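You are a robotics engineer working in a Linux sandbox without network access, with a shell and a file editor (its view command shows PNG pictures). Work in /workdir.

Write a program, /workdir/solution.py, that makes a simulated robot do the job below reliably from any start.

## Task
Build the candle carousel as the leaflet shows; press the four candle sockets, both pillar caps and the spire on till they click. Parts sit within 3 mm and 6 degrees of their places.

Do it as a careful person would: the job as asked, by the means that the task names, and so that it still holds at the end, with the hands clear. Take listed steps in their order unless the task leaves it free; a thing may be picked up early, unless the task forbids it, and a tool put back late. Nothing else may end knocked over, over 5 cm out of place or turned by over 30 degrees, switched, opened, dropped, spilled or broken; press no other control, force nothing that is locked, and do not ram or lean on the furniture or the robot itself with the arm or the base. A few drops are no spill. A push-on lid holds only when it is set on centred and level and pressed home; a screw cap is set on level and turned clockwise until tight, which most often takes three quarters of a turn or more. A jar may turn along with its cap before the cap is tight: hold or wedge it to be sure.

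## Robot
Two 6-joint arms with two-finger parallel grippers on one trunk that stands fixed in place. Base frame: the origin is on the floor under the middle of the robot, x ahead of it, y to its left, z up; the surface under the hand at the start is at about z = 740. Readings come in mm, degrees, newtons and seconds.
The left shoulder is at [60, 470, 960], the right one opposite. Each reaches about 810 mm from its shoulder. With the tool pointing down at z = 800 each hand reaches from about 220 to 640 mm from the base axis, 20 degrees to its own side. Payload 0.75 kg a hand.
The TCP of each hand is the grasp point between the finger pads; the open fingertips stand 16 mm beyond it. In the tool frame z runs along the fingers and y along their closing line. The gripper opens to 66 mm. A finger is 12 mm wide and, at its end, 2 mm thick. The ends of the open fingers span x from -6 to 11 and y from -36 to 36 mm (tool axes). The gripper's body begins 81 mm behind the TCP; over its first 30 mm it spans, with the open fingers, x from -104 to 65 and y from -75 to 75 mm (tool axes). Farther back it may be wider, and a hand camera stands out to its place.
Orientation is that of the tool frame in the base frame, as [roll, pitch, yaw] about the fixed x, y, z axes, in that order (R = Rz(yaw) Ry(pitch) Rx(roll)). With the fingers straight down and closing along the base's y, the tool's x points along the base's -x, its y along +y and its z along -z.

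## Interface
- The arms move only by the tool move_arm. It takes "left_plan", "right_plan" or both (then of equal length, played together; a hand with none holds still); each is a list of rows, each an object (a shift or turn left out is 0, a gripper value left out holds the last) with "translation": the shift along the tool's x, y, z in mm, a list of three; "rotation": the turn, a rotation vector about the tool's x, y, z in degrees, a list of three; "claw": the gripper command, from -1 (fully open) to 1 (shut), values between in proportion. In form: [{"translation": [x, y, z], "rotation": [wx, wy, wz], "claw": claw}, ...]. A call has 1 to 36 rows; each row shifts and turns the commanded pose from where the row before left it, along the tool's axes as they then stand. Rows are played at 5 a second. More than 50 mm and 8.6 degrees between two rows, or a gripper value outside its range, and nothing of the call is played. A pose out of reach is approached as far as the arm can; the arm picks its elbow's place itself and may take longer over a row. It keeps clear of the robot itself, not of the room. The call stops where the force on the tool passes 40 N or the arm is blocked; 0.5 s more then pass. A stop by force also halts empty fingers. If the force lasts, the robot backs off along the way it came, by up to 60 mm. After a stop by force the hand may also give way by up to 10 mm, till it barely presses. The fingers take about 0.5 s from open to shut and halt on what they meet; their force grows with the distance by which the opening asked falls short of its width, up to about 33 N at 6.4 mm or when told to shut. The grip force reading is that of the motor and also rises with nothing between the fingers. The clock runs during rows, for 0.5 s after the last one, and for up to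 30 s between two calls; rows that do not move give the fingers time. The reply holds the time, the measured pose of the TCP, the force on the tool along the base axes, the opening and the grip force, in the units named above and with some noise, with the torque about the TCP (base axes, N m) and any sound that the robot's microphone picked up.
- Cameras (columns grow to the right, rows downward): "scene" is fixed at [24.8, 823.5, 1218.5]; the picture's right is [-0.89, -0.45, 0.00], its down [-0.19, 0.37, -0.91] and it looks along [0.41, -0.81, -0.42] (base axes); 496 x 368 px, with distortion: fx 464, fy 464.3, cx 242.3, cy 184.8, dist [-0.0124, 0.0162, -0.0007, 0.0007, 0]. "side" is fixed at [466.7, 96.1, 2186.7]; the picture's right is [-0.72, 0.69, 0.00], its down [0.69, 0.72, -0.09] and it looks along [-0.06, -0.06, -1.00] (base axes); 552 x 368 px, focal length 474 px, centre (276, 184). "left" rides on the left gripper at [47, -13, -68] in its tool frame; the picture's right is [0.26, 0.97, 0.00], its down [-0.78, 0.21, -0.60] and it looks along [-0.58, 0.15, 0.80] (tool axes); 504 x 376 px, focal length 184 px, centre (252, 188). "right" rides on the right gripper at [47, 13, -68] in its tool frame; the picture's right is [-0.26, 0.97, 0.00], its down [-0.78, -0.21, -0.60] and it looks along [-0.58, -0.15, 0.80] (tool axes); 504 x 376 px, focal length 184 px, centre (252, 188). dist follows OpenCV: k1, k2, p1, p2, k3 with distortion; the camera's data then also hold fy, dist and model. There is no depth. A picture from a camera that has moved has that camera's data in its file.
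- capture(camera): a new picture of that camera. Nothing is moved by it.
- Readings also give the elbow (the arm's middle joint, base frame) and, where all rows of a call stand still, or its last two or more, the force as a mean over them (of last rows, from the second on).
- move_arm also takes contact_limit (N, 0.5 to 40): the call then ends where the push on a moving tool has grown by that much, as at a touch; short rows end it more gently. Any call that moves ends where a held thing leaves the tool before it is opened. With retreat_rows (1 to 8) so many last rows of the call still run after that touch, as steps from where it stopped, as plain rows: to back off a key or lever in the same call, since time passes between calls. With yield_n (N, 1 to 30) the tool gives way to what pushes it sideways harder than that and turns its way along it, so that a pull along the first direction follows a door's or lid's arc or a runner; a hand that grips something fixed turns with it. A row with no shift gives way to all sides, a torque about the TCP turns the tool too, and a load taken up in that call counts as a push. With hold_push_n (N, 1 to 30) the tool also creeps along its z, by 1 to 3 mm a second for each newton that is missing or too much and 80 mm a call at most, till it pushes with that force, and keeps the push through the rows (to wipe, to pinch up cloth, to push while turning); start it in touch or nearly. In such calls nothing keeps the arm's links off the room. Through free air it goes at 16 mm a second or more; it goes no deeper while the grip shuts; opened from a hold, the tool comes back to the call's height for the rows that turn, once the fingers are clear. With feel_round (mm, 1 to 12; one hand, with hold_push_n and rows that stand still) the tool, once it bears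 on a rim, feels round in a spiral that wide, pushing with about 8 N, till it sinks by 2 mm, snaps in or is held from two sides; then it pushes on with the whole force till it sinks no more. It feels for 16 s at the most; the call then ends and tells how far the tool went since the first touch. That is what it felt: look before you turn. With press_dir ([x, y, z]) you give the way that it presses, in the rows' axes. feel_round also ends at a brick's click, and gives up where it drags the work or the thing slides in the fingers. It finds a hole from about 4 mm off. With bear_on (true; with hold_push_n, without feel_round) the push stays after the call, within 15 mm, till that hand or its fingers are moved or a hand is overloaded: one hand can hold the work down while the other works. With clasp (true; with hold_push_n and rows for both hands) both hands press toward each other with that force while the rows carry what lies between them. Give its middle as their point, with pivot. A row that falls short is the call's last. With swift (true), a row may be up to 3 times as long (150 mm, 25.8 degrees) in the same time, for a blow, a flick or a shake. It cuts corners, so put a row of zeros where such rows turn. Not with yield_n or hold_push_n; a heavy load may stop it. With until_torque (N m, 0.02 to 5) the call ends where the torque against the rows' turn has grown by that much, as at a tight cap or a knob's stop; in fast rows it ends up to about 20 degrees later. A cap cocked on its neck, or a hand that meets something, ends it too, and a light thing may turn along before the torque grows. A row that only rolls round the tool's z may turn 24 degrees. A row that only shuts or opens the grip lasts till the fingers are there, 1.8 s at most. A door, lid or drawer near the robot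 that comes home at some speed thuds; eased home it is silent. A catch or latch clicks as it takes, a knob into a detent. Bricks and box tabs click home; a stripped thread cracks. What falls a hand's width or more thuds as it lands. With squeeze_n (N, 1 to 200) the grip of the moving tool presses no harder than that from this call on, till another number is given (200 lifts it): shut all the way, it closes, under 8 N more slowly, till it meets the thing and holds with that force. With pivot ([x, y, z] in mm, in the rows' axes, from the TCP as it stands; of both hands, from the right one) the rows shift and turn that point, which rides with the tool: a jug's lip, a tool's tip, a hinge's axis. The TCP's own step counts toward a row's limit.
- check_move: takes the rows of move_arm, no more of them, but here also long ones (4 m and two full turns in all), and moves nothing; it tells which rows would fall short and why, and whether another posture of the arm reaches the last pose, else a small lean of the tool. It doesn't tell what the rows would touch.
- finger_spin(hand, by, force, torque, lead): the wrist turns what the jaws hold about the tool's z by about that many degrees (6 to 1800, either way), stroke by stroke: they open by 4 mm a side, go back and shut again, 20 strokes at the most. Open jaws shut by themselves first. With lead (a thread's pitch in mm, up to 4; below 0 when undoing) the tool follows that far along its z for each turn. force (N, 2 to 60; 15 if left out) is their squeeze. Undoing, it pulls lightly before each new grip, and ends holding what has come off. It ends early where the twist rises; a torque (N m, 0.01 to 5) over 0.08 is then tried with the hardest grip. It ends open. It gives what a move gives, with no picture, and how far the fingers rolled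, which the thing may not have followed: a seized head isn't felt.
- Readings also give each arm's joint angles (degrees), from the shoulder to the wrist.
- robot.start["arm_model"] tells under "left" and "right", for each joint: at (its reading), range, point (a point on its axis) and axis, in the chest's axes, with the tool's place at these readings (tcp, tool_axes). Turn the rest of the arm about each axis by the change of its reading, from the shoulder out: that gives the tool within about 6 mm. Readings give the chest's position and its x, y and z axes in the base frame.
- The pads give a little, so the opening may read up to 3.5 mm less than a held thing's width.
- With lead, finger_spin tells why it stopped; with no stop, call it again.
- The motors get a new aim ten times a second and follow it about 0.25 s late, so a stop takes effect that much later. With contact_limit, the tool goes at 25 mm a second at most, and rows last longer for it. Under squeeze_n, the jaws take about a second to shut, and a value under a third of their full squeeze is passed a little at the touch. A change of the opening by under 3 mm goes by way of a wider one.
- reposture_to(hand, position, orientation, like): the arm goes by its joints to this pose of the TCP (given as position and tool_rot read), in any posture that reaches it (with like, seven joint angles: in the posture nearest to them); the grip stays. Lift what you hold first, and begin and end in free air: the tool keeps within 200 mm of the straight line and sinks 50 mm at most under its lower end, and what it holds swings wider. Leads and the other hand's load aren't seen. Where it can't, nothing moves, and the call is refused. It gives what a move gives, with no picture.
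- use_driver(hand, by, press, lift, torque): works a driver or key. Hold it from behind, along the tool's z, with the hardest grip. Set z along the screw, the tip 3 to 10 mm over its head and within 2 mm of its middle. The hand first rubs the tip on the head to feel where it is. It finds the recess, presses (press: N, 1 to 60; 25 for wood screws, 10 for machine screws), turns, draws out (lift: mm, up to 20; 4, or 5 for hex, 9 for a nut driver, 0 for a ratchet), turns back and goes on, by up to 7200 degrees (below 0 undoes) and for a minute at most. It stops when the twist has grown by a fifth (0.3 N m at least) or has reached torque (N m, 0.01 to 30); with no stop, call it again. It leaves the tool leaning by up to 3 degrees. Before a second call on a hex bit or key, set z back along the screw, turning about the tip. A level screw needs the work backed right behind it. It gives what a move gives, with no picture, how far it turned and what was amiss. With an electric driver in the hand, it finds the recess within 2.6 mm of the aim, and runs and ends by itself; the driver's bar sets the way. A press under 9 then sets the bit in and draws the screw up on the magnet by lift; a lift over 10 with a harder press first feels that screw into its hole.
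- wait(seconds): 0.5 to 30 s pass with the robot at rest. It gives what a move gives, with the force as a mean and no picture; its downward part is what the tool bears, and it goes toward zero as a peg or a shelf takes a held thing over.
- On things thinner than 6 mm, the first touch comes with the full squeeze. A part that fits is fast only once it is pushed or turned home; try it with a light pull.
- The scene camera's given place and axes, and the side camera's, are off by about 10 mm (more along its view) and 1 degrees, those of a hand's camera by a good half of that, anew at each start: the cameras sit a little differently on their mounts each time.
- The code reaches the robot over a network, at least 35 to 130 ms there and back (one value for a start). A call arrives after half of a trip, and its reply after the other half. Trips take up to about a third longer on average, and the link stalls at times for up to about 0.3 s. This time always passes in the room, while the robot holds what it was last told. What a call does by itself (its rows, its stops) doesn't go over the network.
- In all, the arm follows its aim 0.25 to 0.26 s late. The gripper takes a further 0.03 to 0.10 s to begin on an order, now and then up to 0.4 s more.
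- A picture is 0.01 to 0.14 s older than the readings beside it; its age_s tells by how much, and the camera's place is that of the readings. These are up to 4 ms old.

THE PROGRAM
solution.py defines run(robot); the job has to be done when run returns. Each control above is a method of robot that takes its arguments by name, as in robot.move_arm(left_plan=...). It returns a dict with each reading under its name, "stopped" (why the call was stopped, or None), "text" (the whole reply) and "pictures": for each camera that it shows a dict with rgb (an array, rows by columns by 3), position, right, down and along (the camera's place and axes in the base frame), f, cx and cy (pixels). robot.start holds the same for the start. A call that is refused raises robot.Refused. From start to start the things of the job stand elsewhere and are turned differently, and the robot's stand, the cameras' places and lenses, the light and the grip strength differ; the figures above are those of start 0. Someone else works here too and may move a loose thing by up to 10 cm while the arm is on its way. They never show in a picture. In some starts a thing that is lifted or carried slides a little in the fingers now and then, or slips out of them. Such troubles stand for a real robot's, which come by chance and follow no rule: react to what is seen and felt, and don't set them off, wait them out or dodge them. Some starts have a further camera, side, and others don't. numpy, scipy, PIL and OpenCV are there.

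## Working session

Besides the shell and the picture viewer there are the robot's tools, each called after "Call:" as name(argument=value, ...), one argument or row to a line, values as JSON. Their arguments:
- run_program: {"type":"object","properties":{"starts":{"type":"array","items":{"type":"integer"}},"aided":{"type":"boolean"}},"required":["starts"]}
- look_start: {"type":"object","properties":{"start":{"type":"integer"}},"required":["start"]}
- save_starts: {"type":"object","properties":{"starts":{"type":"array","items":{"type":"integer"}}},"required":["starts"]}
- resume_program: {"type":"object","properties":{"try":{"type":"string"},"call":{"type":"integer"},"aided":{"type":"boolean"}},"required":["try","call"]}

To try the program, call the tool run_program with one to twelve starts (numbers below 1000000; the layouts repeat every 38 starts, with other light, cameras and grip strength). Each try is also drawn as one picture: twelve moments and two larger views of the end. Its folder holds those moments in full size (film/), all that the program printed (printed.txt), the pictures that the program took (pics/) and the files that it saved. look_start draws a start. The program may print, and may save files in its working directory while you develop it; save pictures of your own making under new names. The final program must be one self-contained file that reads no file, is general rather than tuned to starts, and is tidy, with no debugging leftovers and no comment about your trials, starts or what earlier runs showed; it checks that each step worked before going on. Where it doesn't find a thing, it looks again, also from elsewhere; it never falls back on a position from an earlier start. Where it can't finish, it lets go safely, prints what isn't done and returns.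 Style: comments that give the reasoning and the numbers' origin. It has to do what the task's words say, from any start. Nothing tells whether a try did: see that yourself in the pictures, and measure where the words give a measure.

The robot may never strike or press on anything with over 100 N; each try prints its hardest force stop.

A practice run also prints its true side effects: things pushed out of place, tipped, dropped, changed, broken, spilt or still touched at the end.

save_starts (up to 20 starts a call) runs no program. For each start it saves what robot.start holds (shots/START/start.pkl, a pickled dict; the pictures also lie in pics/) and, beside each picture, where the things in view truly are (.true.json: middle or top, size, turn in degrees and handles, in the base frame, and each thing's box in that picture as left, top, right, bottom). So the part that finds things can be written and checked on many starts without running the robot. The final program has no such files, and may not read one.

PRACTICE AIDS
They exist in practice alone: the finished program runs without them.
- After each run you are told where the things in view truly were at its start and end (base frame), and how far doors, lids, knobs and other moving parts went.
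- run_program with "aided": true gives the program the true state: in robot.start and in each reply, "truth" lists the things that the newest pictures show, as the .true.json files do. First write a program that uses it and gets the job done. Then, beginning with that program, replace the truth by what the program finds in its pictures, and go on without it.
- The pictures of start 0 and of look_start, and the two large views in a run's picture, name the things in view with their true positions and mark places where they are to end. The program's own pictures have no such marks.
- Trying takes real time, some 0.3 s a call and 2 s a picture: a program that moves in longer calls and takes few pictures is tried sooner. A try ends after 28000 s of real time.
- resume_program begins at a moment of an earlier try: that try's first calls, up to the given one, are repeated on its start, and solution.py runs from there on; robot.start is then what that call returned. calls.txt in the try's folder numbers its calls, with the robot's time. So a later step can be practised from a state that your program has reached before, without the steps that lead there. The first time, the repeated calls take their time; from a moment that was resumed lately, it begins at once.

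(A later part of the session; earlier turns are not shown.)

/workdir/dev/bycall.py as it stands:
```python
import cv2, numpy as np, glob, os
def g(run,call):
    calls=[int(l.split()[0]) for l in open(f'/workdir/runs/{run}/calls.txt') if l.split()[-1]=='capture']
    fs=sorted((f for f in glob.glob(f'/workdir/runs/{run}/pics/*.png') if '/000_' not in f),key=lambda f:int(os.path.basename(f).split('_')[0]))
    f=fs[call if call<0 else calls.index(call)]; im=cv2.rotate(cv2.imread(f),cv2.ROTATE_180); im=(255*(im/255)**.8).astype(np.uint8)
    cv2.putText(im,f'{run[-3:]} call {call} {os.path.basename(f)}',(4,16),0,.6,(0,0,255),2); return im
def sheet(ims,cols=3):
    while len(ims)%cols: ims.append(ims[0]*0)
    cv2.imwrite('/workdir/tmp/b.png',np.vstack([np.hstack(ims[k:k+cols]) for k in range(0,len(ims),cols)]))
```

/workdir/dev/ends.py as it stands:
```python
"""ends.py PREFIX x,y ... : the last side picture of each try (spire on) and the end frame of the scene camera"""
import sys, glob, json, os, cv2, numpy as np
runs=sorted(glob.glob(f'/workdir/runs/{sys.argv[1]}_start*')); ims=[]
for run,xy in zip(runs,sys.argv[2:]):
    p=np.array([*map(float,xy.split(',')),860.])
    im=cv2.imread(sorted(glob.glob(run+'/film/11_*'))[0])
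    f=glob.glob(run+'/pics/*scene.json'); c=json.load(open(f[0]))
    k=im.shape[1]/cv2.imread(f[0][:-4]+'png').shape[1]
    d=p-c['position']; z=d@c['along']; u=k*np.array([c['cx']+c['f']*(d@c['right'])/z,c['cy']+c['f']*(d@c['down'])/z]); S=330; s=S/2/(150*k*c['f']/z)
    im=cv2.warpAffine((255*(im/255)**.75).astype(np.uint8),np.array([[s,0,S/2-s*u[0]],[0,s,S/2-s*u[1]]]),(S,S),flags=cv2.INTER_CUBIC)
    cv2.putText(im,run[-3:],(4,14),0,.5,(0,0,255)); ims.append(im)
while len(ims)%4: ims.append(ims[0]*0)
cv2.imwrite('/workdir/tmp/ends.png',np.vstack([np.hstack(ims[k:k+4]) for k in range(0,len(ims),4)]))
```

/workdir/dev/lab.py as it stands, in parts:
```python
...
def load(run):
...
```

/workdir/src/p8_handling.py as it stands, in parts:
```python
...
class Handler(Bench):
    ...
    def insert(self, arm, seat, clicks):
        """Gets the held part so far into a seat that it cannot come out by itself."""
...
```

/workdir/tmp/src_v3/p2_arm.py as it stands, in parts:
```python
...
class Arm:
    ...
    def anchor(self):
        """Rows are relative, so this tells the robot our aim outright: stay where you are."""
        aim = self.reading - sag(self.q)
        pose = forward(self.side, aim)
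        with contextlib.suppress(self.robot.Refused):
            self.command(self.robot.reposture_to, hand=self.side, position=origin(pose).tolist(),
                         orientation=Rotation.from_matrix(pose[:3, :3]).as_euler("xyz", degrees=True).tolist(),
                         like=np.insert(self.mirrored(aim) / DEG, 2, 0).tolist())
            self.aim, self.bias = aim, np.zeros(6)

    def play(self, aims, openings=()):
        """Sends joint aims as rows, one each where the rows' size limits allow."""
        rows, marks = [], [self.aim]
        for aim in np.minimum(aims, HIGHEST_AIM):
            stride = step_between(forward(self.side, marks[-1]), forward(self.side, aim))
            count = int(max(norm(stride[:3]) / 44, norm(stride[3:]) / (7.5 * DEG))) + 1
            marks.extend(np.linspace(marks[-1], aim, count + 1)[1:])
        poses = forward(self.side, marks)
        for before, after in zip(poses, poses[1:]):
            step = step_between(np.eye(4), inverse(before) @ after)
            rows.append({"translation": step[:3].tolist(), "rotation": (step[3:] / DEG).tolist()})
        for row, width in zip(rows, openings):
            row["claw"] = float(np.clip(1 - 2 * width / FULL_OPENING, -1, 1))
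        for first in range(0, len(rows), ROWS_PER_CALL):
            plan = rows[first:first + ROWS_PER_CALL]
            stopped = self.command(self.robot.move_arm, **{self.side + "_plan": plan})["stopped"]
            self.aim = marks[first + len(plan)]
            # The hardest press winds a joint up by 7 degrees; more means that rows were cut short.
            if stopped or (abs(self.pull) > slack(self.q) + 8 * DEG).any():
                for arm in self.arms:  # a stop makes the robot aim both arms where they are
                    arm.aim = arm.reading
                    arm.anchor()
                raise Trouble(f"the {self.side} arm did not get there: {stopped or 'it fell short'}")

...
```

```bash
cd /workdir && python dev/final.py && diff final_v3.py solution.py; cp solution.py final_v4.py; rm -rf tmp/src_v4; cp -r src tmp/src_v4; awk 'length>120' solution.py | wc -l; grep -nE "TRACE|SNAP|TRUTH|truth|open\(|pickle|trial|earlier run|start [0-9]" solution.py; grep -n "print(" solution.py
```

```text
undefined set()
unused imports set()
unused attrs set()
2383 lines
1463c1463
<     TREE: Handling(20.7, [(0, 0, 33)], 6, False),
---
>     TREE: Handling(20.7, [(0, 0, 34)], 6, False),
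1645a1646,1648
>             # The joints creep on by up to 3 mm once the fingers move, so that is made good before they touch.
>             arm.set_opening(width + FINGER_ROOM - 4, 2)
>             arm.settle(PINCH, target + higher * UP, 1)
0
927:def footprint(points, corner, size):
935:    return sum((footprint(thing.skin, GRID[0, 0], GRID.shape[:2]) for thing in things), 0 * GRID[..., 0]) > 0
965:        inner = footprint(carry(attitude, shape.skin), -half * CELL, (2 * half + 1,) * 2)
1964:            gaps = cv2.erode(room, footprint(carry(turn(2, yaw or 0), shape.skin), -half * CELL, (2 * half + 1,) * 2))
2181:                print(f"A {part.shape.name} looks seated, but it gave no click.")
2318:        print(f"Setback: {trouble}.")
2376:        print("The carousel is built.")
2380:        print(f"Not finished ({reason}). Still to be fitted:",
```

Call:
run_program(
  starts=[322,323,324,325,326,327,328,329,330,331,332,333],
)

```text
start 322: the program ran to its end; ended at 1931 s after 1071 calls; force stops 0; side effects: none; picture: runs/038_start322/film.png
truly, at the start (base frame, mm): carousel base middle [455.0, 124.0, 749.0], turned -89.0 degrees; red candle middle [355.0, 471.0, 780.0], turned -88.0 degrees; red candle middle [357.0, 415.0, 780.0], turned -88.0 degrees; red candle middle [359.0, 359.0, 780.0], turned -88.0 degrees; red candle middle [361.0, 303.0, 780.0], turned -88.0 degrees; spindle bush middle [289.0, 31.0, 750.0], turned 93.0 degrees; turntable middle [567.0, -236.0, 844.0], turned -97.0 degrees; wooden tree middle [312.0, 101.0, 766.0], turned 23.0 degrees; wooden tree middle [313.0, -326.0, 766.0], turned 91.0 degrees; wooden tree middle [648.0, 66.0, 766.0], turned 156.0 degrees; pillar middle [586.0, -92.0,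 818.0], turned -97.0 degrees; pillar middle [579.0, -146.0, 818.0], turned -97.0 degrees; cross bar middle [382.0, -139.0, 745.0], turned 178.0 degrees; carousel fan middle [521.0, 404.0, 756.0], turned -107.0 degrees; candle socket middle [299.0, 469.0, 763.0], turned -88.0 degrees; candle socket middle [301.0, 413.0, 763.0], turned -88.0 degrees
truly, at the end (base frame, mm): carousel base middle [431.0, 2.0, 749.0], turned -92.0 degrees; red candle middle [376.0, 61.0, 798.0], turned -100.0 degrees; red candle middle [490.0, 57.0, 798.0], turned -36.0 degrees; red candle middle [373.0, -54.0, 798.0], turned -20.0 degrees; red candle middle [487.0, -57.0, 797.0], turned -11.0 degrees; spindle bush middle [432.0, 2.0, 758.0], turned 66.0 degrees; turntable middle [432.0, 2.0, 852.0], turned -40.0 degrees; wooden tree middle [462.0, -4.0, 800.0], turned 61.0 degrees; wooden tree middle [412.0, -22.0, 800.0], turned 40.0 degrees; wooden tree middle [422.0, 31.0, 800.0], turned 123.0 degrees; pillar middle [430.0, -70.0, 819.0], turned -56.0 degrees; pillar middle [433.0, 74.0, 819.0], turned -147.0 degrees; cross bar middle [432.0, 2.0, 880.0], turned -92.0 degrees; carousel fan middle [432.0, 2.0, 924.0], turned -104.0 degrees; candle socket middle [376.0, 61.0, 763.0], turned -140.0 degrees; candle socket middle [490.0, 57.0, 763.0], turned 139.0 degrees
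Setback: the turntable is not where it was.
The carousel is built.

start 323: the program ran to its end; ended at 1823 s after 1061 calls; force stops 0; side effects: none; picture: runs/038_start323/film.png
truly, at the start (base frame, mm): carousel base middle [412.0, -28.0, 749.0], turned -175.0 degrees; red candle middle [342.0, 299.0, 780.0], turned -85.0 degrees; red candle middle [347.0, 243.0, 780.0], turned -85.0 degrees; red candle middle [352.0, 187.0, 780.0], turned -85.0 degrees; red candle middle [358.0, 132.0, 780.0], turned -85.0 degrees; spindle bush middle [436.0, -496.0, 750.0], turned -38.0 degrees; turntable middle [563.0, -335.0, 844.0], turned -87.0 degrees; wooden tree middle [558.0, -103.0, 766.0], turned -152.0 degrees; wooden tree middle [365.0, -244.0, 766.0], turned -71.0 degrees; wooden tree middle [350.0, -184.0, 766.0], turned 100.0 degrees; pillar middle [555.0, -190.0, 818.0], turned -87.0 degrees; pillar middle [558.0, -245.0, 818.0], turned -87.0 degrees; cross bar middle [395.0, -310.0, 745.0], turned -10.0 degrees; carousel fan middle [517.0, 233.0, 756.0], turned -33.0 degrees; candle socket middle [286.0, 294.0, 763.0], turned -85.0 degrees; candle socket middle [292.0, 238.0, 763.0], turned -85.0 degrees
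truly, at the end (base frame, mm): carousel base middle [362.0, -20.0, 749.0], turned -175.0 degrees; red candle middle [414.0, 42.0, 798.0], turned -99.0 degrees; red candle middle [310.0, -81.0, 798.0], turned -31.0 degrees; red candle middle [424.0, -71.0, 798.0], turned -80.0 degrees; turntable middle [362.0, -20.0, 852.0], turned 71.0 degrees; wooden tree middle [356.0, 10.0, 800.0], turned 84.0 degrees; wooden tree middle [391.0, -30.0, 800.0], turned 5.0 degrees; wooden tree middle [339.0, -41.0, 800.0], turned 60.0 degrees; pillar middle [290.0, -26.0, 819.0], turned -46.0 degrees; pillar middle [434.0, -14.0, 819.0], turned -15.0 degrees; cross bar middle [362.0, -20.0, 880.0], turned 5.0 degrees; carousel fan middle [362.0, -20.0, 924.0], turned -45.0 degrees; candle socket middle [300.0, 32.0, 763.0], turned -106.0 degrees; candle socket middle [414.0, 42.0, 763.0], turned -38.0 degrees; candle socket middle [310.0, -82.0, 763.0], turned -71.0 degrees; candle socket middle [424.0, -71.0, 763.0], turned -117.0 degrees
Setback: the cross bar is not where it was.
The carousel is built.

start 324: the program ran to its end; ended at 1749 s after 1034 calls; force stops 0; side effects: none; picture: runs/038_start324/film.png
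truly, at the start (base frame, mm): carousel base middle [434.0, 87.0, 749.0], turned -17.0 degrees; red candle middle [409.0, 473.0, 780.0], turned -88.0 degrees; red candle middle [411.0, 417.0, 780.0], turned -88.0 degrees; red candle middle [414.0, 361.0, 780.0], turned -88.0 degrees; red candle middle [416.0, 305.0, 780.0], turned -88.0 degrees; spindle bush middle [521.0, -336.0, 750.0], turned 28.0 degrees; turntable middle [608.0, -245.0, 844.0], turned -90.0 degrees; wooden tree middle [606.0, -13.0, 766.0], turned 51.0 degrees; wooden tree middle [631.0, 114.0, 766.0], turned 20.0 degrees; wooden tree middle [433.0, -278.0, 766.0], turned 104.0 degrees; pillar middle [608.0, -100.0, 818.0], turned -90.0 degrees; pillar middle [608.0, -155.0, 818.0], turned -90.0 degrees; cross bar middle [428.0, -141.0, 745.0], turned -135.0 degrees; carousel fan middle [554.0, 356.0, 756.0], turned -102.0 degrees; candle socket middle [353.0, 471.0, 763.0], turned -88.0 degrees; candle socket middle [355.0, 415.0, 763.0], turned -88.0 degrees
truly, at the end (base frame, mm): carousel base middle [413.0, 17.0, 749.0], turned -19.0 degrees; red candle middle [378.0, 90.0, 798.0], turned 171.0 degrees; red candle middle [341.0, -18.0, 797.0], turned -19.0 degrees; red candle middle [486.0, 52.0, 798.0], turned -99.0 degrees; red candle middle [448.0, -55.0, 797.0], turned -160.0 degrees; spindle bush middle [413.0, 17.0, 758.0], turned 68.0 degrees; turntable middle [413.0, 17.0, 852.0], turned -50.0 degrees; wooden tree middle [389.0, -3.0, 800.0], turned 58.0 degrees; wooden tree middle [407.0, 48.0, 800.0], turned -23.0 degrees; wooden tree middle [442.0, 6.0, 800.0], turned 104.0 degrees; pillar middle [345.0, 41.0, 819.0], turned -67.0 degrees; pillar middle [481.0, -6.0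, 819.0], turned -42.0 degrees; cross bar middle [413.0, 18.0, 880.0], turned -19.0 degrees; carousel fan middle [413.0, 17.0, 924.0], turned -109.0 degrees; candle socket middle [378.0, 90.0, 763.0], turned -139.0 degrees; candle socket middle [340.0, -18.0, 763.0], turned -81.0 degrees
The carousel is built.

start 325: the program ran to its end; ended at 1904 s after 1092 calls; force stops 0; side effects: none; picture: runs/038_start325/film.png
truly, at the start (base frame, mm): carousel base middle [522.0, 82.0, 749.0], turned -105.0 degrees; red candle middle [455.0, 460.0, 780.0], turned -98.0 degrees; red candle middle [448.0, 404.0, 780.0], turned -98.0 degrees; red candle middle [440.0, 349.0, 780.0], turned -98.0 degrees; red candle middle [433.0, 293.0, 780.0], turned -98.0 degrees; spindle bush middle [365.0, 12.0, 750.0], turned 69.0 degrees; turntable middle [498.0, -297.0, 844.0], turned -114.0 degrees; wooden tree middle [389.0, -179.0, 766.0], turned 59.0 degrees; wooden tree middle [332.0, 150.0, 766.0], turned -34.0 degrees; wooden tree middle [400.0, -76.0, 766.0], turned -137.0 degrees; pillar middle [556.0, -165.0, 818.0], turned -114.0 degrees; pillar middle [534.0, -215.0, 818.0], turned -114.0 degrees; cross bar middle [299.0, -203.0, 745.0], turned -81.0 degrees; carousel fan middle [695.0, 391.0, 756.0], turned -25.0 degrees; candle socket middle [399.0, 467.0, 763.0], turned -98.0 degrees; candle socket middle [392.0, 412.0, 763.0], turned -98.0 degrees
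truly, at the end (base frame, mm): carousel base middle [368.0, 12.0, 749.0], turned -106.0 degrees; red candle middle [297.0, -27.0, 798.0], turned -126.0 degrees; red candle middle [329.0, 82.0, 797.0], turned -120.0 degrees; red candle middle [438.0, 51.0, 798.0], turned -91.0 degrees; red candle middle [407.0, -58.0, 798.0], turned -55.0 degrees; spindle bush middle [368.0, 12.0, 758.0], turned 75.0 degrees; turntable middle [368.0, 13.0, 852.0], turned -74.0 degrees; wooden tree middle [338.0, 4.0, 800.0], turned -31.0 degrees; wooden tree middle [376.0, 43.0, 800.0], turned -3.0 degrees; wooden tree middle [390.0, -9.0, 800.0], turned -26.0 degrees; pillar middle [348.0, -57.0, 819.0], turned -91.0 degrees; pillar middle [388.0, 81.0, 819.0], turned -85.0 degrees; cross bar middle [368.0, 12.0, 880.0], turned -106.0 degrees; carousel fan middle [368.0, 13.0, 924.0], turned -76.0 degrees; candle socket middle [297.0, -27.0, 763.0], turned -117.0 degrees; candle socket middle [329.0, 83.0, 763.0], turned -141.0 degrees
Setback: the candle does not line up.
The carousel is built.

start 326: the program ran to its end; ended at 1797 s after 1010 calls; force stops 0; side effects: none; picture: runs/038_start326/film.png
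truly, at the start (base frame, mm): carousel base middle [524.0, 35.0, 749.0], turned -99.0 degrees; red candle middle [371.0, 380.0, 780.0], turned -97.0 degrees; red candle middle [364.0, 324.0, 780.0], turned -97.0 degrees; red candle middle [357.0, 269.0, 780.0], turned -97.0 degrees; red candle middle [350.0, 213.0, 780.0], turned -97.0 degrees; spindle bush middle [381.0, -207.0, 750.0], turned -90.0 degrees; turntable middle [572.0, -274.0, 844.0], turned -93.0 degrees; wooden tree middle [426.0, -206.0, 766.0], turned -16.0 degrees; wooden tree middle [307.0, 18.0, 766.0], turned -88.0 degrees; wooden tree middle [374.0, -278.0, 766.0], turned 77.0 degrees; pillar middle [580.0, -129.0, 818.0], turned -93.0 degrees; pillar middle [577.0, -184.0, 818.0], turned -93.0 degrees; cross bar middle [266.0, -252.0, 745.0], turned -91.0 degrees; carousel fan middle [539.0, 303.0, 756.0], turned 94.0 degrees; candle socket middle [316.0, 387.0, 763.0], turned -97.0 degrees; candle socket middle [308.0, 332.0, 763.0], turned -97.0 degrees
truly, at the end (base frame, mm): carousel base middle [440.0, 0.0, 749.0], turned -98.0 degrees; red candle middle [393.0, 65.0, 798.0], turned -101.0 degrees; red candle middle [376.0, -48.0, 798.0], turned -40.0 degrees; red candle middle [505.0, 48.0, 798.0], turned -92.0 degrees; red candle middle [489.0, -64.0, 798.0], turned -81.0 degrees; spindle bush middle [441.0, 0.0, 758.0], turned -85.0 degrees; turntable middle [441.0, 0.0, 852.0], turned -55.0 degrees; wooden tree middle [416.0, -18.0, 800.0], turned -114.0 degrees; wooden tree middle [438.0, 31.0, 800.0], turned -56.0 degrees; wooden tree middle [469.0, -13.0, 800.0], turned 57.0 degrees; pillar middle [451.0, 72.0, 819.0], turned -79.0 degrees; pillar middle [430.0, -71.0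, 819.0], turned -70.0 degrees; cross bar middle [441.0, 1.0, 880.0], turned 82.0 degrees; carousel fan middle [441.0, 0.0, 924.0], turned 100.0 degrees; candle socket middle [392.0, 65.0, 763.0], turned -127.0 degrees; candle socket middle [376.0, -48.0, 763.0], turned 138.0 degrees
Setback: the pillar cap is not where it was.
The carousel is built.

start 327: the program ran to its end; ended at 1817 s after 1062 calls; force stops 0; side effects: none; picture: runs/038_start327/film.png
truly, at the start (base frame, mm): carousel base middle [508.0, 33.0, 749.0], turned -97.0 degrees; red candle middle [347.0, 349.0, 780.0], turned -87.0 degrees; red candle middle [350.0, 293.0, 780.0], turned -87.0 degrees; red candle middle [353.0, 237.0, 780.0], turned -87.0 degrees; red candle middle [355.0, 181.0, 780.0], turned -87.0 degrees; spindle bush middle [406.0, -408.0, 750.0], turned -15.0 degrees; turntable middle [564.0, -290.0, 844.0], turned -84.0 degrees; wooden tree middle [338.0, -355.0, 766.0], turned -160.0 degrees; wooden tree middle [634.0, -398.0, 766.0], turned 45.0 degrees; wooden tree middle [351.0, -236.0, 766.0], turned -52.0 degrees; pillar middle [548.0, -145.0, 818.0], turned -84.0 degrees; pillar middle [554.0, -200.0, 818.0], turned -84.0 degrees; cross bar middle [326.0, 47.0, 745.0], turned -121.0 degrees; carousel fan middle [571.0, 374.0, 756.0], turned -151.0 degrees; candle socket middle [291.0, 346.0, 763.0], turned -87.0 degrees; candle socket middle [294.0, 290.0, 763.0], turned -87.0 degrees
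truly, at the end (base frame, mm): carousel base middle [381.0, -1.0, 749.0], turned -92.0 degrees; red candle middle [326.0, 58.0, 798.0], turned -68.0 degrees; red candle middle [440.0, 54.0, 798.0], turned -58.0 degrees; red candle middle [322.0, -56.0, 797.0], turned -60.0 degrees; red candle middle [436.0, -60.0, 797.0], turned -30.0 degrees; spindle bush middle [382.0, -1.0, 758.0], turned 9.0 degrees; turntable middle [382.0, -1.0, 852.0], turned 77.0 degrees; wooden tree middle [361.0, -24.0, 800.0], turned 179.0 degrees; wooden tree middle [373.0, 29.0, 800.0], turned -38.0 degrees; wooden tree middle [412.0, -7.0, 800.0], turned 37.0 degrees; pillar middle [378.0, -73.0, 819.0], turned -62.0 degrees; pillar middle [384.0, 71.0, 819.0], turned -36.0 degrees; cross bar middle [381.0, -1.0, 880.0], turned -92.0 degrees; carousel fan middle [382.0, -1.0, 924.0], turned -175.0 degrees; candle socket middle [326.0, 58.0, 763.0], turned -121.0 degrees; candle socket middle [440.0, 54.0, 763.0], turned -29.0 degrees
Setback: the pillar cap is not where it was.
The carousel is built.

start 328: the program ran to its end; ended at 1791 s after 1032 calls; force stops 0; side effects: none; picture: runs/038_start328/film.png
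truly, at the start (base frame, mm): carousel base middle [518.0, 32.0, 749.0], turned 80.0 degrees; red candle middle [350.0, 350.0, 780.0], turned -91.0 degrees; red candle middle [349.0, 294.0, 780.0], turned -91.0 degrees; red candle middle [348.0, 238.0, 780.0], turned -91.0 degrees; red candle middle [346.0, 182.0, 780.0], turned -91.0 degrees; spindle bush middle [339.0, -204.0, 750.0], turned -133.0 degrees; turntable middle [558.0, -345.0, 844.0], turned -90.0 degrees; wooden tree middle [483.0, -122.0, 766.0], turned -30.0 degrees; wooden tree middle [421.0, -261.0, 766.0], turned -19.0 degrees; wooden tree middle [656.0, -178.0, 766.0], turned -108.0 degrees; pillar middle [558.0, -200.0, 818.0], turned -90.0 degrees; pillar middle [558.0, -255.0, 818.0], turned -90.0 degrees; cross bar middle [326.0, -18.0, 745.0], turned -79.0 degrees; carousel fan middle [562.0, 295.0, 756.0], turned 95.0 degrees; candle socket middle [294.0, 352.0, 763.0], turned -91.0 degrees; candle socket middle [293.0, 296.0, 763.0], turned -91.0 degrees
truly, at the end (base frame, mm): carousel base middle [389.0, 5.0, 749.0], turned 85.0 degrees; red candle middle [337.0, 66.0, 798.0], turned -90.0 degrees; red candle middle [451.0, 56.0, 797.0], turned -60.0 degrees; red candle middle [327.0, -47.0, 797.0], turned -70.0 degrees; red candle middle [440.0, -57.0, 797.0], turned -50.0 degrees; spindle bush middle [389.0, 4.0, 758.0], turned -124.0 degrees; turntable middle [389.0, 4.0, 852.0], turned 75.0 degrees; wooden tree middle [419.0, -4.0, 800.0], turned 117.0 degrees; wooden tree middle [380.0, 34.0, 800.0], turned 100.0 degrees; wooden tree middle [366.0, -18.0, 800.0], turned -117.0 degrees; pillar middle [382.0, -67.0, 819.0], turned -61.0 degrees; pillar middle [395.0,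 76.0, 819.0], turned -47.0 degrees; cross bar middle [389.0, 5.0, 880.0], turned -95.0 degrees; carousel fan middle [389.0, 4.0, 924.0], turned 71.0 degrees; candle socket middle [337.0, 67.0, 763.0], turned -119.0 degrees; candle socket middle [451.0, 56.0, 763.0], turned -37.0 degrees
The carousel is built.

start 329: the program ran to its end; ended at 1955 s after 1106 calls; force stops 0; side effects: none; picture: runs/038_start329/film.png
truly, at the start (base frame, mm): carousel base middle [612.0, 89.0, 749.0], turned 9.0 degrees; red candle middle [466.0, 425.0, 780.0], turned -99.0 degrees; red candle middle [457.0, 370.0, 780.0], turned -99.0 degrees; red candle middle [448.0, 315.0, 780.0], turned -99.0 degrees; red candle middle [440.0, 260.0, 780.0], turned -99.0 degrees; spindle bush middle [583.0, -305.0, 750.0], turned -145.0 degrees; turntable middle [691.0, -244.0, 844.0], turned -85.0 degrees; wooden tree middle [454.0, -56.0, 766.0], turned -113.0 degrees; wooden tree middle [493.0, -313.0, 766.0], turned -4.0 degrees; wooden tree middle [485.0, -152.0, 766.0], turned 42.0 degrees; pillar middle [678.0, -99.0, 818.0], turned -85.0 degrees; pillar middle [683.0, -154.0, 818.0], turned -85.0 degrees; cross bar middle [497.0, -217.0, 745.0], turned -7.0 degrees; carousel fan middle [614.0, 402.0, 756.0], turned 161.0 degrees; candle socket middle [410.0, 434.0, 763.0], turned -99.0 degrees; candle socket middle [402.0, 379.0, 763.0], turned -99.0 degrees
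truly, at the end (base frame, mm): carousel base middle [460.0, 3.0, 749.0], turned 8.0 degrees; red candle middle [396.0, 51.0, 798.0], turned 176.0 degrees; red candle middle [413.0, -62.0, 798.0], turned -1.0 degrees; red candle middle [509.0, 67.0, 798.0], turned -81.0 degrees; red candle middle [526.0, -45.0, 798.0], turned -111.0 degrees; spindle bush middle [461.0, 3.0, 758.0], turned -95.0 degrees; turntable middle [461.0, 2.0, 852.0], turned 57.0 degrees; wooden tree middle [463.0, 33.0, 800.0], turned 115.0 degrees; wooden tree middle [433.0, -12.0, 800.0], turned -84.0 degrees; wooden tree middle [487.0, -15.0, 800.0], turned 81.0 degrees; pillar middle [389.0, -8.0, 819.0], turned -24.0 degrees; pillar middle [532.0, 14.0, 819.0], turned -25.0 degrees; cross bar middle [461.0, 3.0, 880.0], turned 8.0 degrees; carousel fan middle [461.0, 2.0, 924.0], turned 149.0 degrees; candle socket middle [508.0, 68.0, 763.0], turned -87.0 degrees; candle socket middle [396.0, 51.0, 763.0], turned -167.0 degrees
The carousel is built.

start 330: the program ran to its end; ended at 1872 s after 1069 calls; force stops 0; side effects: none; picture: runs/038_start330/film.png
truly, at the start (base frame, mm): carousel base middle [546.0, -67.0, 749.0], turned -90.0 degrees; red candle middle [403.0, 247.0, 780.0], turned -92.0 degrees; red candle middle [401.0, 191.0, 780.0], turned -92.0 degrees; red candle middle [399.0, 135.0, 780.0], turned -92.0 degrees; red candle middle [396.0, 79.0, 780.0], turned -92.0 degrees; spindle bush middle [480.0, -476.0, 750.0], turned -119.0 degrees; turntable middle [556.0, -378.0, 844.0], turned -87.0 degrees; wooden tree middle [327.0, -67.0, 766.0], turned -85.0 degrees; wooden tree middle [413.0, -414.0, 766.0], turned -153.0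 degrees; wooden tree middle [271.0, -397.0, 766.0], turned 76.0 degrees; pillar middle [550.0, -233.0, 818.0], turned -87.0 degrees; pillar middle [552.0, -288.0, 818.0], turned -87.0 degrees; cross bar middle [373.0, -279.0, 745.0], turned -151.0 degrees; carousel fan middle [558.0, 170.0, 756.0], turned 19.0 degrees; candle socket middle [347.0, 250.0, 763.0], turned -92.0 degrees; candle socket middle [345.0, 194.0, 763.0], turned -92.0 degrees
truly, at the end (base frame, mm): carousel base middle [359.0, -68.0, 749.0], turned -92.0 degrees; red candle middle [304.0, -9.0, 797.0], turned -68.0 degrees; red candle middle [418.0, -12.0, 797.0], turned -111.0 degrees; red candle middle [415.0, -126.0, 798.0], turned -69.0 degrees; red candle middle [301.0, -123.0, 798.0], turned -41.0 degrees; spindle bush middle [360.0, -68.0, 758.0], turned -44.0 degrees; turntable middle [360.0, -68.0, 852.0], turned 79.0 degrees; wooden tree middle [350.0, -38.0, 800.0], turned 18.0 degrees; wooden tree middle [391.0, -73.0, 800.0], turned -32.0 degrees; wooden tree middle [340.0, -91.0, 800.0], turned 48.0 degrees; pillar middle [357.0, -139.0, 819.0], turned -57.0 degrees; pillar middle [361.0, 4.0, 819.0], turned -68.0 degrees; cross bar middle [359.0, -68.0, 880.0], turned -92.0 degrees; carousel fan middle [360.0, -68.0, 924.0], turned 2.0 degrees; candle socket middle [304.0, -9.0, 763.0], turned -87.0 degrees; candle socket middle [418.0, -12.0, 763.0], turned -67.0 degrees
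The carousel is built.

start 331: the program ran to its end; ended at 1894 s after 1070 calls; force stops 0; side effects: none; picture: runs/038_start331/film.png
truly, at the start (base frame, mm): carousel base middle [573.0, 80.0, 749.0], turned 177.0 degrees; red candle middle [429.0, 405.0, 780.0], turned -98.0 degrees; red candle middle [421.0, 349.0, 780.0], turned -98.0 degrees; red candle middle [413.0, 294.0, 780.0], turned -98.0 degrees; red candle middle [405.0, 239.0, 780.0], turned -98.0 degrees; spindle bush middle [529.0, -387.0, 750.0], turned 118.0 degrees; turntable middle [608.0, -245.0, 844.0], turned -90.0 degrees; wooden tree middle [434.0, -52.0, 766.0], turned 14.0 degrees; wooden tree middle [689.0, -182.0, 766.0], turned 102.0 degrees; wooden tree middle [489.0, -63.0, 766.0], turned -10.0 degrees; pillar middle [608.0, -100.0, 818.0], turned -90.0 degrees; pillar middle [608.0, -155.0, 818.0], turned -90.0 degrees; cross bar middle [404.0, -179.0, 745.0], turned 10.0 degrees; carousel fan middle [651.0, 408.0, 756.0], turned 97.0 degrees; candle socket middle [373.0, 413.0, 763.0], turned -98.0 degrees; candle socket middle [366.0, 357.0, 763.0], turned -98.0 degrees
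truly, at the end (base frame, mm): carousel base middle [440.0, 3.0, 749.0], turned 179.0 degrees; red candle middle [384.0, 61.0, 797.0], turned -170.0 degrees; red candle middle [498.0, 59.0, 798.0], turned -79.0 degrees; red candle middle [382.0, -53.0, 798.0], turned 0.0 degrees; red candle middle [496.0, -55.0, 797.0], turned -53.0 degrees; spindle bush middle [440.0, 3.0, 758.0], turned 152.0 degrees; turntable middle [440.0, 3.0, 852.0], turned 80.0 degrees; wooden tree middle [430.0, 33.0, 800.0], turned -75.0 degrees; wooden tree middle [420.0, -20.0, 800.0], turned 143.0 degrees; wooden tree middle [471.0, -2.0, 800.0], turned 39.0 degrees; pillar middle [368.0, 4.0, 819.0], turned -51.0 degrees; pillar middle [512.0, 2.0, 819.0], turned -61.0 degrees; cross bar middle [440.0, 3.0, 880.0], turned -1.0 degrees; carousel fan middle [440.0, 3.0, 924.0], turned 28.0 degrees; candle socket middle [384.0, 61.0, 763.0], turned -139.0 degrees; candle socket middle [498.0, 59.0, 763.0], turned -56.0 degrees
The carousel is built.

start 332: the program ran to its end; ended at 1705 s after 999 calls; force stops 0; side effects: none; picture: runs/038_start332/film.png
truly, at the start (base frame, mm): carousel base middle [474.0, 1.0, 749.0], turned -92.0 degrees; red candle middle [365.0, 314.0, 780.0], turned -91.0 degrees; red candle middle [363.0, 258.0, 780.0], turned -91.0 degrees; red candle middle [362.0, 202.0, 780.0], turned -91.0 degrees; red candle middle [361.0, 146.0, 780.0], turned -91.0 degrees; spindle bush middle [456.0, -140.0, 750.0], turned 119.0 degrees; turntable middle [565.0, -374.0, 844.0], turned -93.0 degrees; wooden tree middle [279.0, 68.0, 766.0], turned 87.0 degrees; wooden tree middle [616.0, 43.0, 766.0], turned -58.0 degrees; wooden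 tree middle [407.0, -218.0, 766.0], turned -17.0 degrees; pillar middle [572.0, -229.0, 818.0], turned -93.0 degrees; pillar middle [569.0, -284.0, 818.0], turned -93.0 degrees; cross bar middle [430.0, -436.0, 745.0], turned 53.0 degrees; carousel fan middle [505.0, 305.0, 756.0], turned -108.0 degrees; candle socket middle [309.0, 316.0, 763.0], turned -91.0 degrees; candle socket middle [307.0, 260.0, 763.0], turned -91.0 degrees
truly, at the end (base frame, mm): carousel base middle [412.0, 3.0, 749.0], turned -91.0 degrees; red candle middle [357.0, 61.0, 798.0], turned -81.0 degrees; red candle middle [470.0, 58.0, 797.0], turned -50.0 degrees; red candle middle [354.0, -53.0, 797.0], turned -30.0 degrees; red candle middle [468.0, -55.0, 798.0], turned -29.0 degrees; spindle bush middle [412.0, 2.0, 758.0], turned 137.0 degrees; turntable middle [413.0, 3.0, 852.0], turned -43.0 degrees; wooden tree middle [391.0, -20.0, 800.0], turned -14.0 degrees; wooden tree middle [404.0, 32.0, 800.0], turned -116.0 degrees; wooden tree middle [443.0, -5.0, 800.0], turned -27.0 degrees; pillar middle [414.0, 75.0, 819.0], turned -69.0 degrees; pillar middle [410.0, -69.0, 819.0], turned -58.0 degrees; cross bar middle [412.0, 3.0, 880.0], turned 89.0 degrees; carousel fan middle [413.0, 3.0, 924.0], turned -99.0 degrees; candle socket middle [356.0, 61.0, 763.0], turned -111.0 degrees; candle socket middle [470.0, 58.0, 763.0], turned -38.0 degrees
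The carousel is built.

start 333: the program ran to its end; ended at 1819 s after 1077 calls; force stops 0; side effects: none; picture: runs/038_start333/film.png
truly, at the start (base frame, mm): carousel base middle [519.0, -67.0, 749.0], turned -93.0 degrees; red candle middle [400.0, 262.0, 780.0], turned -81.0 degrees; red candle middle [409.0, 206.0, 780.0], turned -81.0 degrees; red candle middle [418.0, 151.0, 780.0], turned -81.0 degrees; red candle middle [426.0, 96.0, 780.0], turned -81.0 degrees; spindle bush middle [346.0, -169.0, 750.0], turned -166.0 degrees; turntable middle [624.0, -369.0, 844.0], turned -87.0 degrees; wooden tree middle [400.0, -415.0, 766.0], turned 147.0 degrees; wooden tree middle [492.0, -278.0, 766.0], turned 108.0 degrees; wooden tree middle [482.0, -408.0, 766.0], turned 143.0 degrees; pillar middle [616.0, -224.0, 818.0], turned -87.0 degrees; pillar middle [619.0, -279.0, 818.0], turned -87.0 degrees; cross bar middle [344.0, -278.0, 745.0], turned 113.0 degrees; carousel fan middle [643.0, 232.0, 756.0], turned 178.0 degrees; candle socket middle [345.0, 253.0, 763.0], turned -81.0 degrees; candle socket middle [354.0, 197.0, 763.0], turned -81.0 degrees
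truly, at the end (base frame, mm): carousel base middle [410.0, -56.0, 749.0], turned -95.0 degrees; red candle middle [358.0, 5.0, 798.0], turned -71.0 degrees; red candle middle [472.0, -4.0, 797.0], turned 141.0 degrees; red candle middle [463.0, -118.0, 797.0], turned -23.0 degrees; red candle middle [349.0, -109.0, 798.0], turned -51.0 degrees; spindle bush middle [411.0, -56.0, 758.0], turned -154.0 degrees; turntable middle [410.0, -56.0, 852.0], turned 64.0 degrees; wooden tree middle [385.0, -74.0, 800.0], turned 73.0 degrees; wooden tree middle [408.0, -25.0, 800.0], turned -124.0 degrees; wooden tree middle [438.0, -70.0, 800.0], turned -179.0 degrees; pillar middle [405.0, -128.0, 819.0], turned -56.0 degrees; pillar middle [416.0, 15.0, 819.0], turned -74.0 degrees; cross bar middle [410.0, -57.0, 880.0], turned 85.0 degrees; carousel fan middle [411.0, -56.0, 924.0], turned 139.0 degrees; candle socket middle [358.0, 5.0, 763.0], turned -60.0 degrees; candle socket middle [472.0, -4.0, 763.0], turned -27.0 degrees
Setback: the cross bar is not where it was.
The carousel is built.
```

```bash
cd /workdir && sed -i 's/,860\.\])/,870.])/; s/(150\*k/(175*k/' dev/ends.py && python dev/ends.py 038 431,2 362,-20 413,17 368,12 440,0 381,-1 389,5 460,3 359,-68 440,3 412,3 410,-56 && python - <<'E'
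import glob,json,os
# look-around pictures (camera high, after the survey) mark the setbacks
for n in (322,323,325,326,327,333):
    run=f'runs/038_start{n}'
    calls=[(int(l.split()[0]),float(l.split()[1])) for l in open(run+'/calls.txt') if l.split()[-1]=='capture']
    fs=sorted((f for f in glob.glob(run+'/pics/*.json') if '/000_' not in f),key=lambda f:int(os.path.basename(f).split('_')[0]))
    z=[json.load(open(f))['position'][2] for f in fs]
    hi=[i for i in range(len(z)) if z[i]>1075 and 230<calls[i][1]<calls[-1][1]-60]
    print(n,[(calls[i][0],int(calls[i][1])) for i in hi][:6],'before:',hi and [c for c,_ in calls[hi[0]-5:hi[0]+6]])
    if n==325: print([(c,int(t)) for c,t in calls if 1250<t<1640])
E
```

```text
322 [(403, 731)] before: [373, 374, 378, 382, 400, 403, 406, 410, 420, 421, 425]
323 [(814, 1419)] before: [797, 798, 801, 805, 811, 814, 817, 821, 835, 836, 858]
325 [(880, 1559), (883, 1562)] before: [851, 852, 855, 859, 879, 880, 882, 883, 904, 905, 922]
[(695, 1252), (696, 1252), (698, 1255), (699, 1255), (701, 1259), (702, 1259), (704, 1263), (705, 1263), (707, 1266), (708, 1266), (716, 1289), (717, 1289), (733, 1310), (734, 1310), (737, 1317), (741, 1323), (755, 1357), (756, 1357), (774, 1379), (775, 1379), (779, 1388), (783, 1394), (796, 1423), (797, 1423), (815, 1446), (816, 1447), (820, 1456), (824, 1462), (834, 1484), (835, 1485), (851, 1504), (852, 1505), (855, 1510), (859, 1516), (879, 1559), (880, 1559), (882, 1562), (883, 1562), (904, 1589), (905, 1589), (922, 1611), (923, 1611), (927, 1620), (931, 1625)]
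326 [(823, 1449), (830, 1462)] before: [803, 804, 809, 813, 820, 823, 827, 830, 835, 838, 843]
327 [(820, 1404), (889, 1508)] before: [796, 797, 800, 804, 819, 820, 838, 839, 841, 842, 861]
333 [(839, 1436)] before: [810, 811, 814, 818, 836, 839, 842, 846, 859, 860, 881]
```

View /workdir/tmp/ends.png

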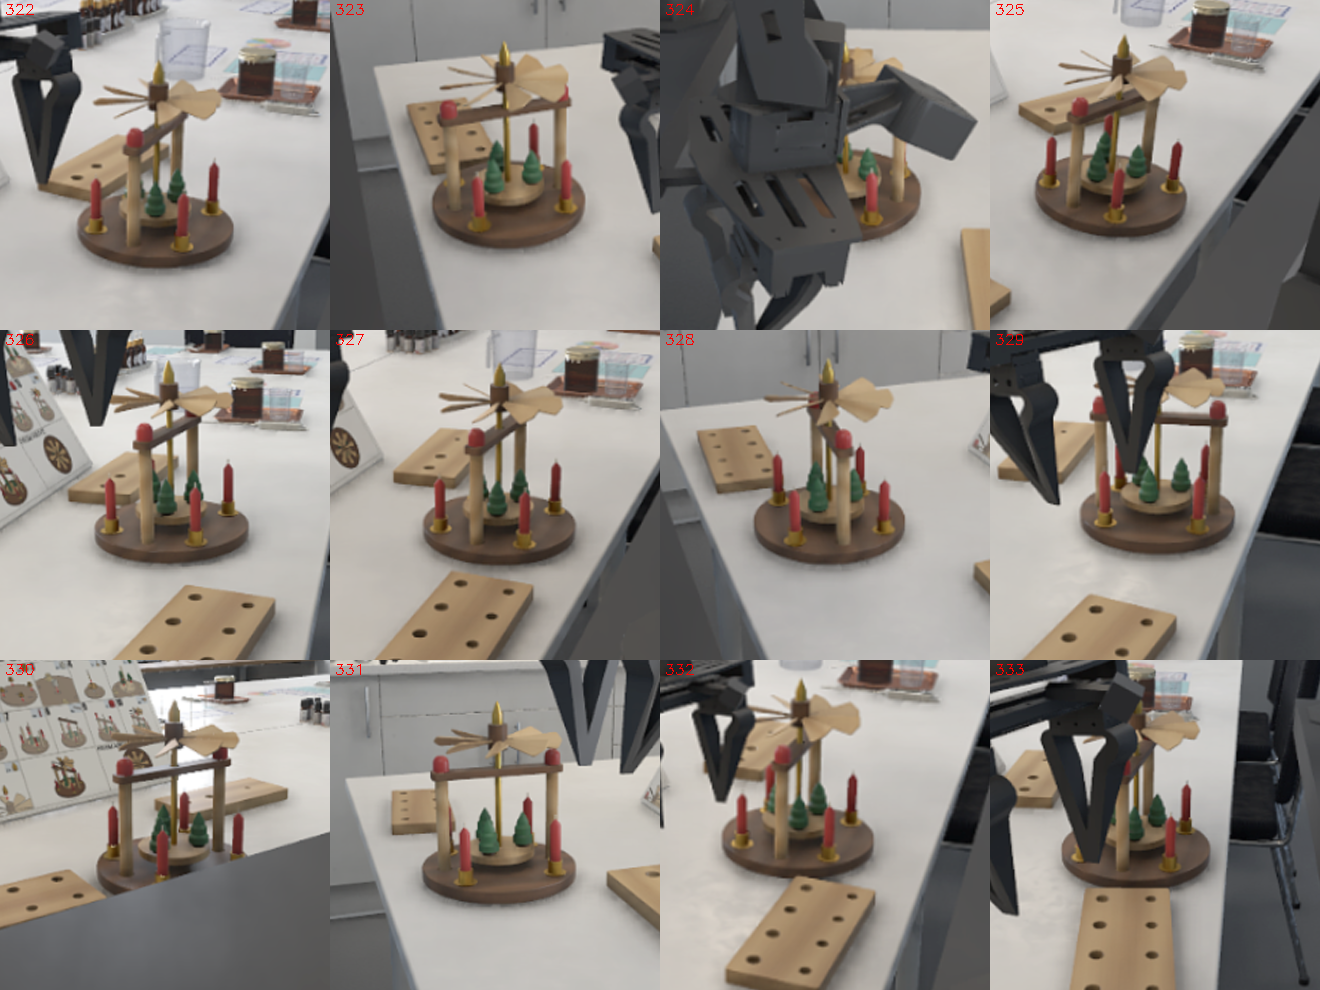

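```bash
cd /workdir && sed -n 382,400p runs/038_start322/calls.txt | sed 's/ s / /;s/move_arm/m/;s/reposture_to/R/' | tr '\n' ';'; echo; sed -n 818,836p runs/038_start333/calls.txt | sed 's/ s / /;s/move_arm/m/;s/reposture_to/R/' | tr '\n' ';'; echo; awk '$1>858 && $1<925 && $4=="capture"{printf "%s(%d) ", $1,$2}' runs/038_start327/calls.txt; python - <<'E'
import sys; sys.path.insert(0,'dev')
from bycall import *
L=[(322,378),(322,382),(322,400),(322,406),(333,814),(333,818),(333,836),(333,842),(323,801),(323,805),(323,814),(323,836),(326,809),(326,813),(325,708),(325,717)]
sheet([cv2.resize(g(f'038_start{s}',n),(378,282),interpolation=cv2.INTER_AREA) for s,n in L],4)
E
```

```text
382 689.7 capture;383 691.9 m;384 693.0 m;385 694.0 m;386 696.1 m;387 699.1 m;388 701.8 m;389 702.8 R;390 705.3 m;391 706.1 R;392 707.0 R;393 707.8 R;394 712.9 m;395 713.7 R;396 718.1 m;397 719.0 R;398 723.2 m;399 725.3 m;400 725.4 capture;
818 1393.6 capture;819 1395.9 m;820 1397.3 m;821 1398.7 m;822 1400.2 m;823 1402.8 m;824 1405.6 m;825 1406.4 R;826 1407.2 R;827 1408.0 R;828 1410.4 m;829 1411.2 R;830 1417.8 m;831 1418.6 R;832 1424.2 m;833 1425.0 R;834 1429.3 m;835 1430.9 m;836 1431.0 capture;
861(1451) 862(1451) 866(1459) 870(1465) 877(1484) 880(1488) 886(1503) 889(1508) 894(1527) 897(1533) 902(1547) 905(1551) 908(1559) 912(1564) 
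```

View /workdir/tmp/b.png

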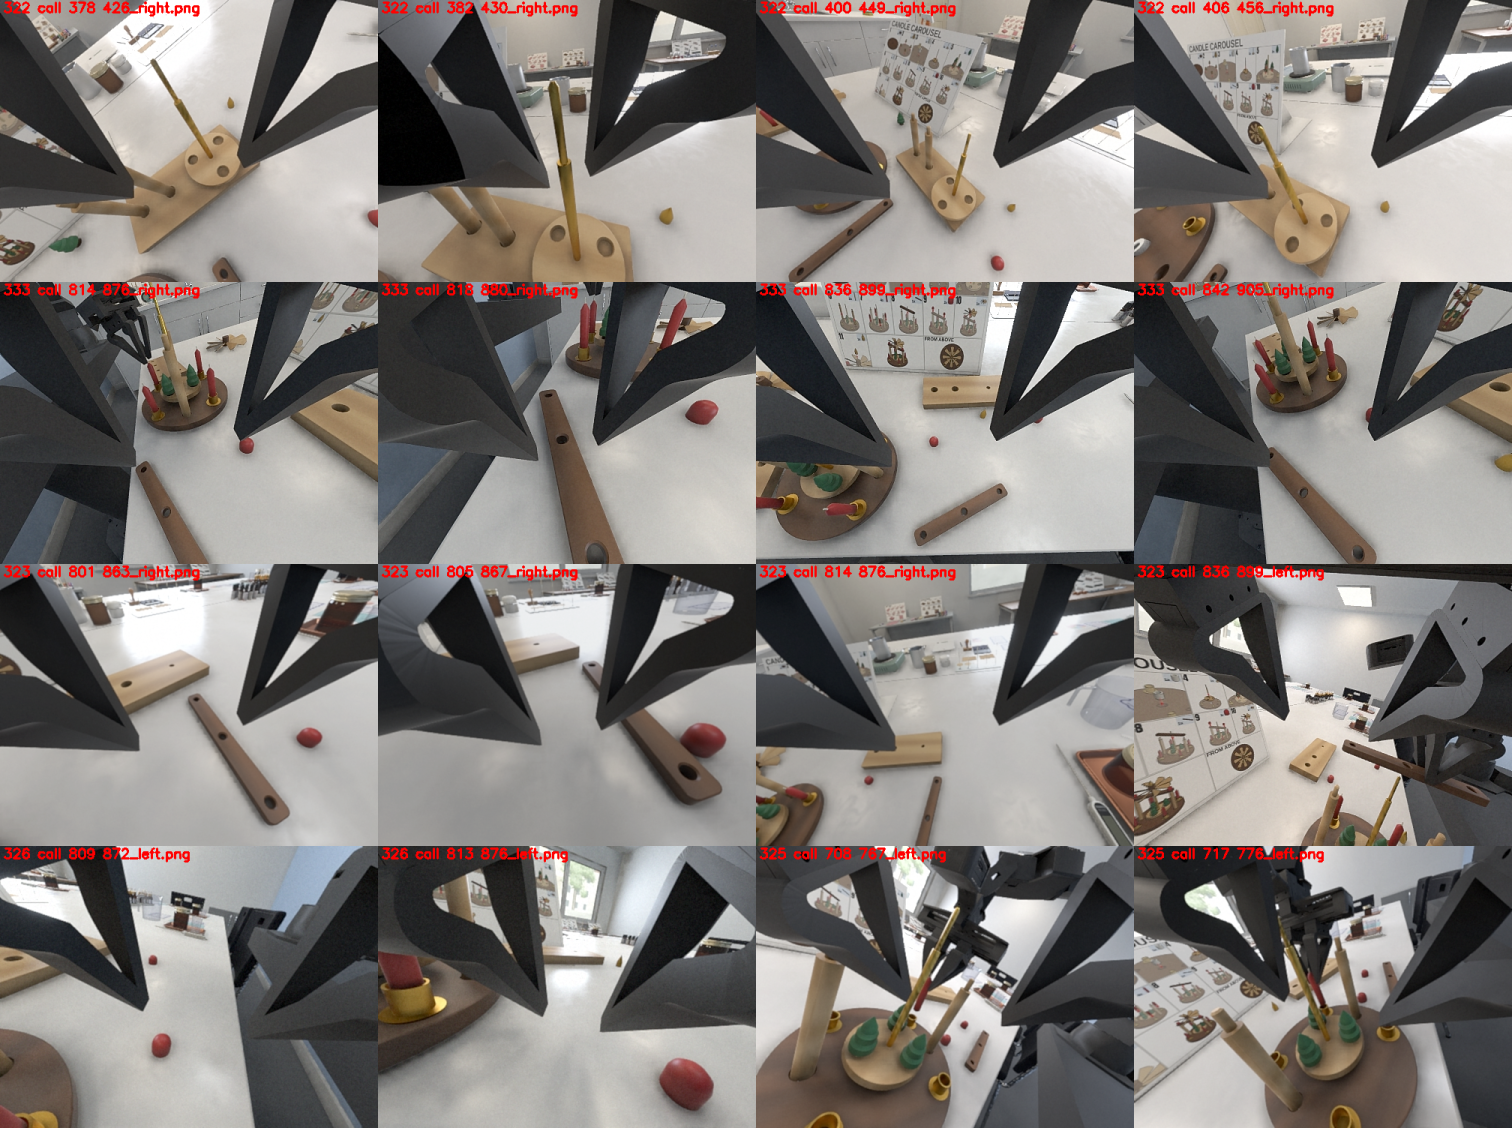

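```bash
cd /workdir && python - <<'E'
import sys; sys.path.insert(0,'dev')
from bycall import *
L=[(327,866),(327,870),(323,811),(323,798),(323,-1),(329,-1),(333,-1),(324,-1)]
sheet([cv2.resize(g(f'038_start{s}',n),(378,282),interpolation=cv2.INTER_AREA) for s,n in L],4)
E
cmp solution.py final_v4.py && cmp solution.py runs/038_start333/solution.py && echo "solution.py is the tested file"; grep -l "no click" runs/038*/printed.txt | wc -l
```

```text
solution.py is the tested file
0
```

View /workdir/tmp/b.png

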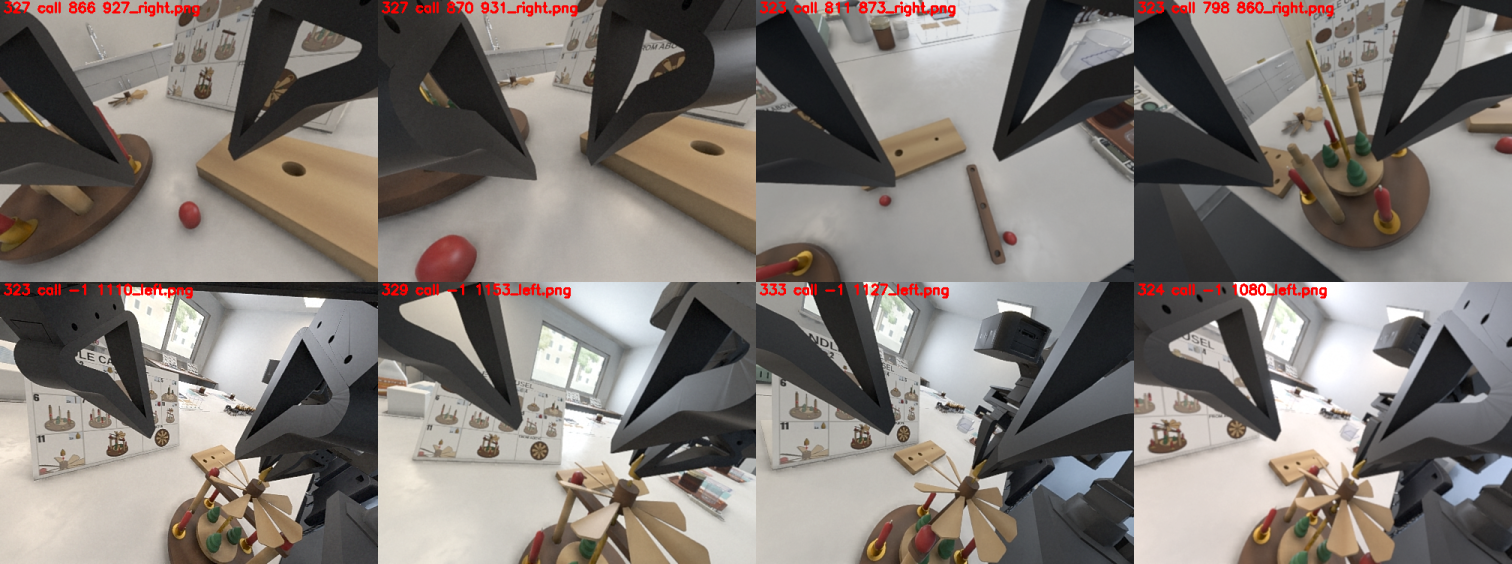

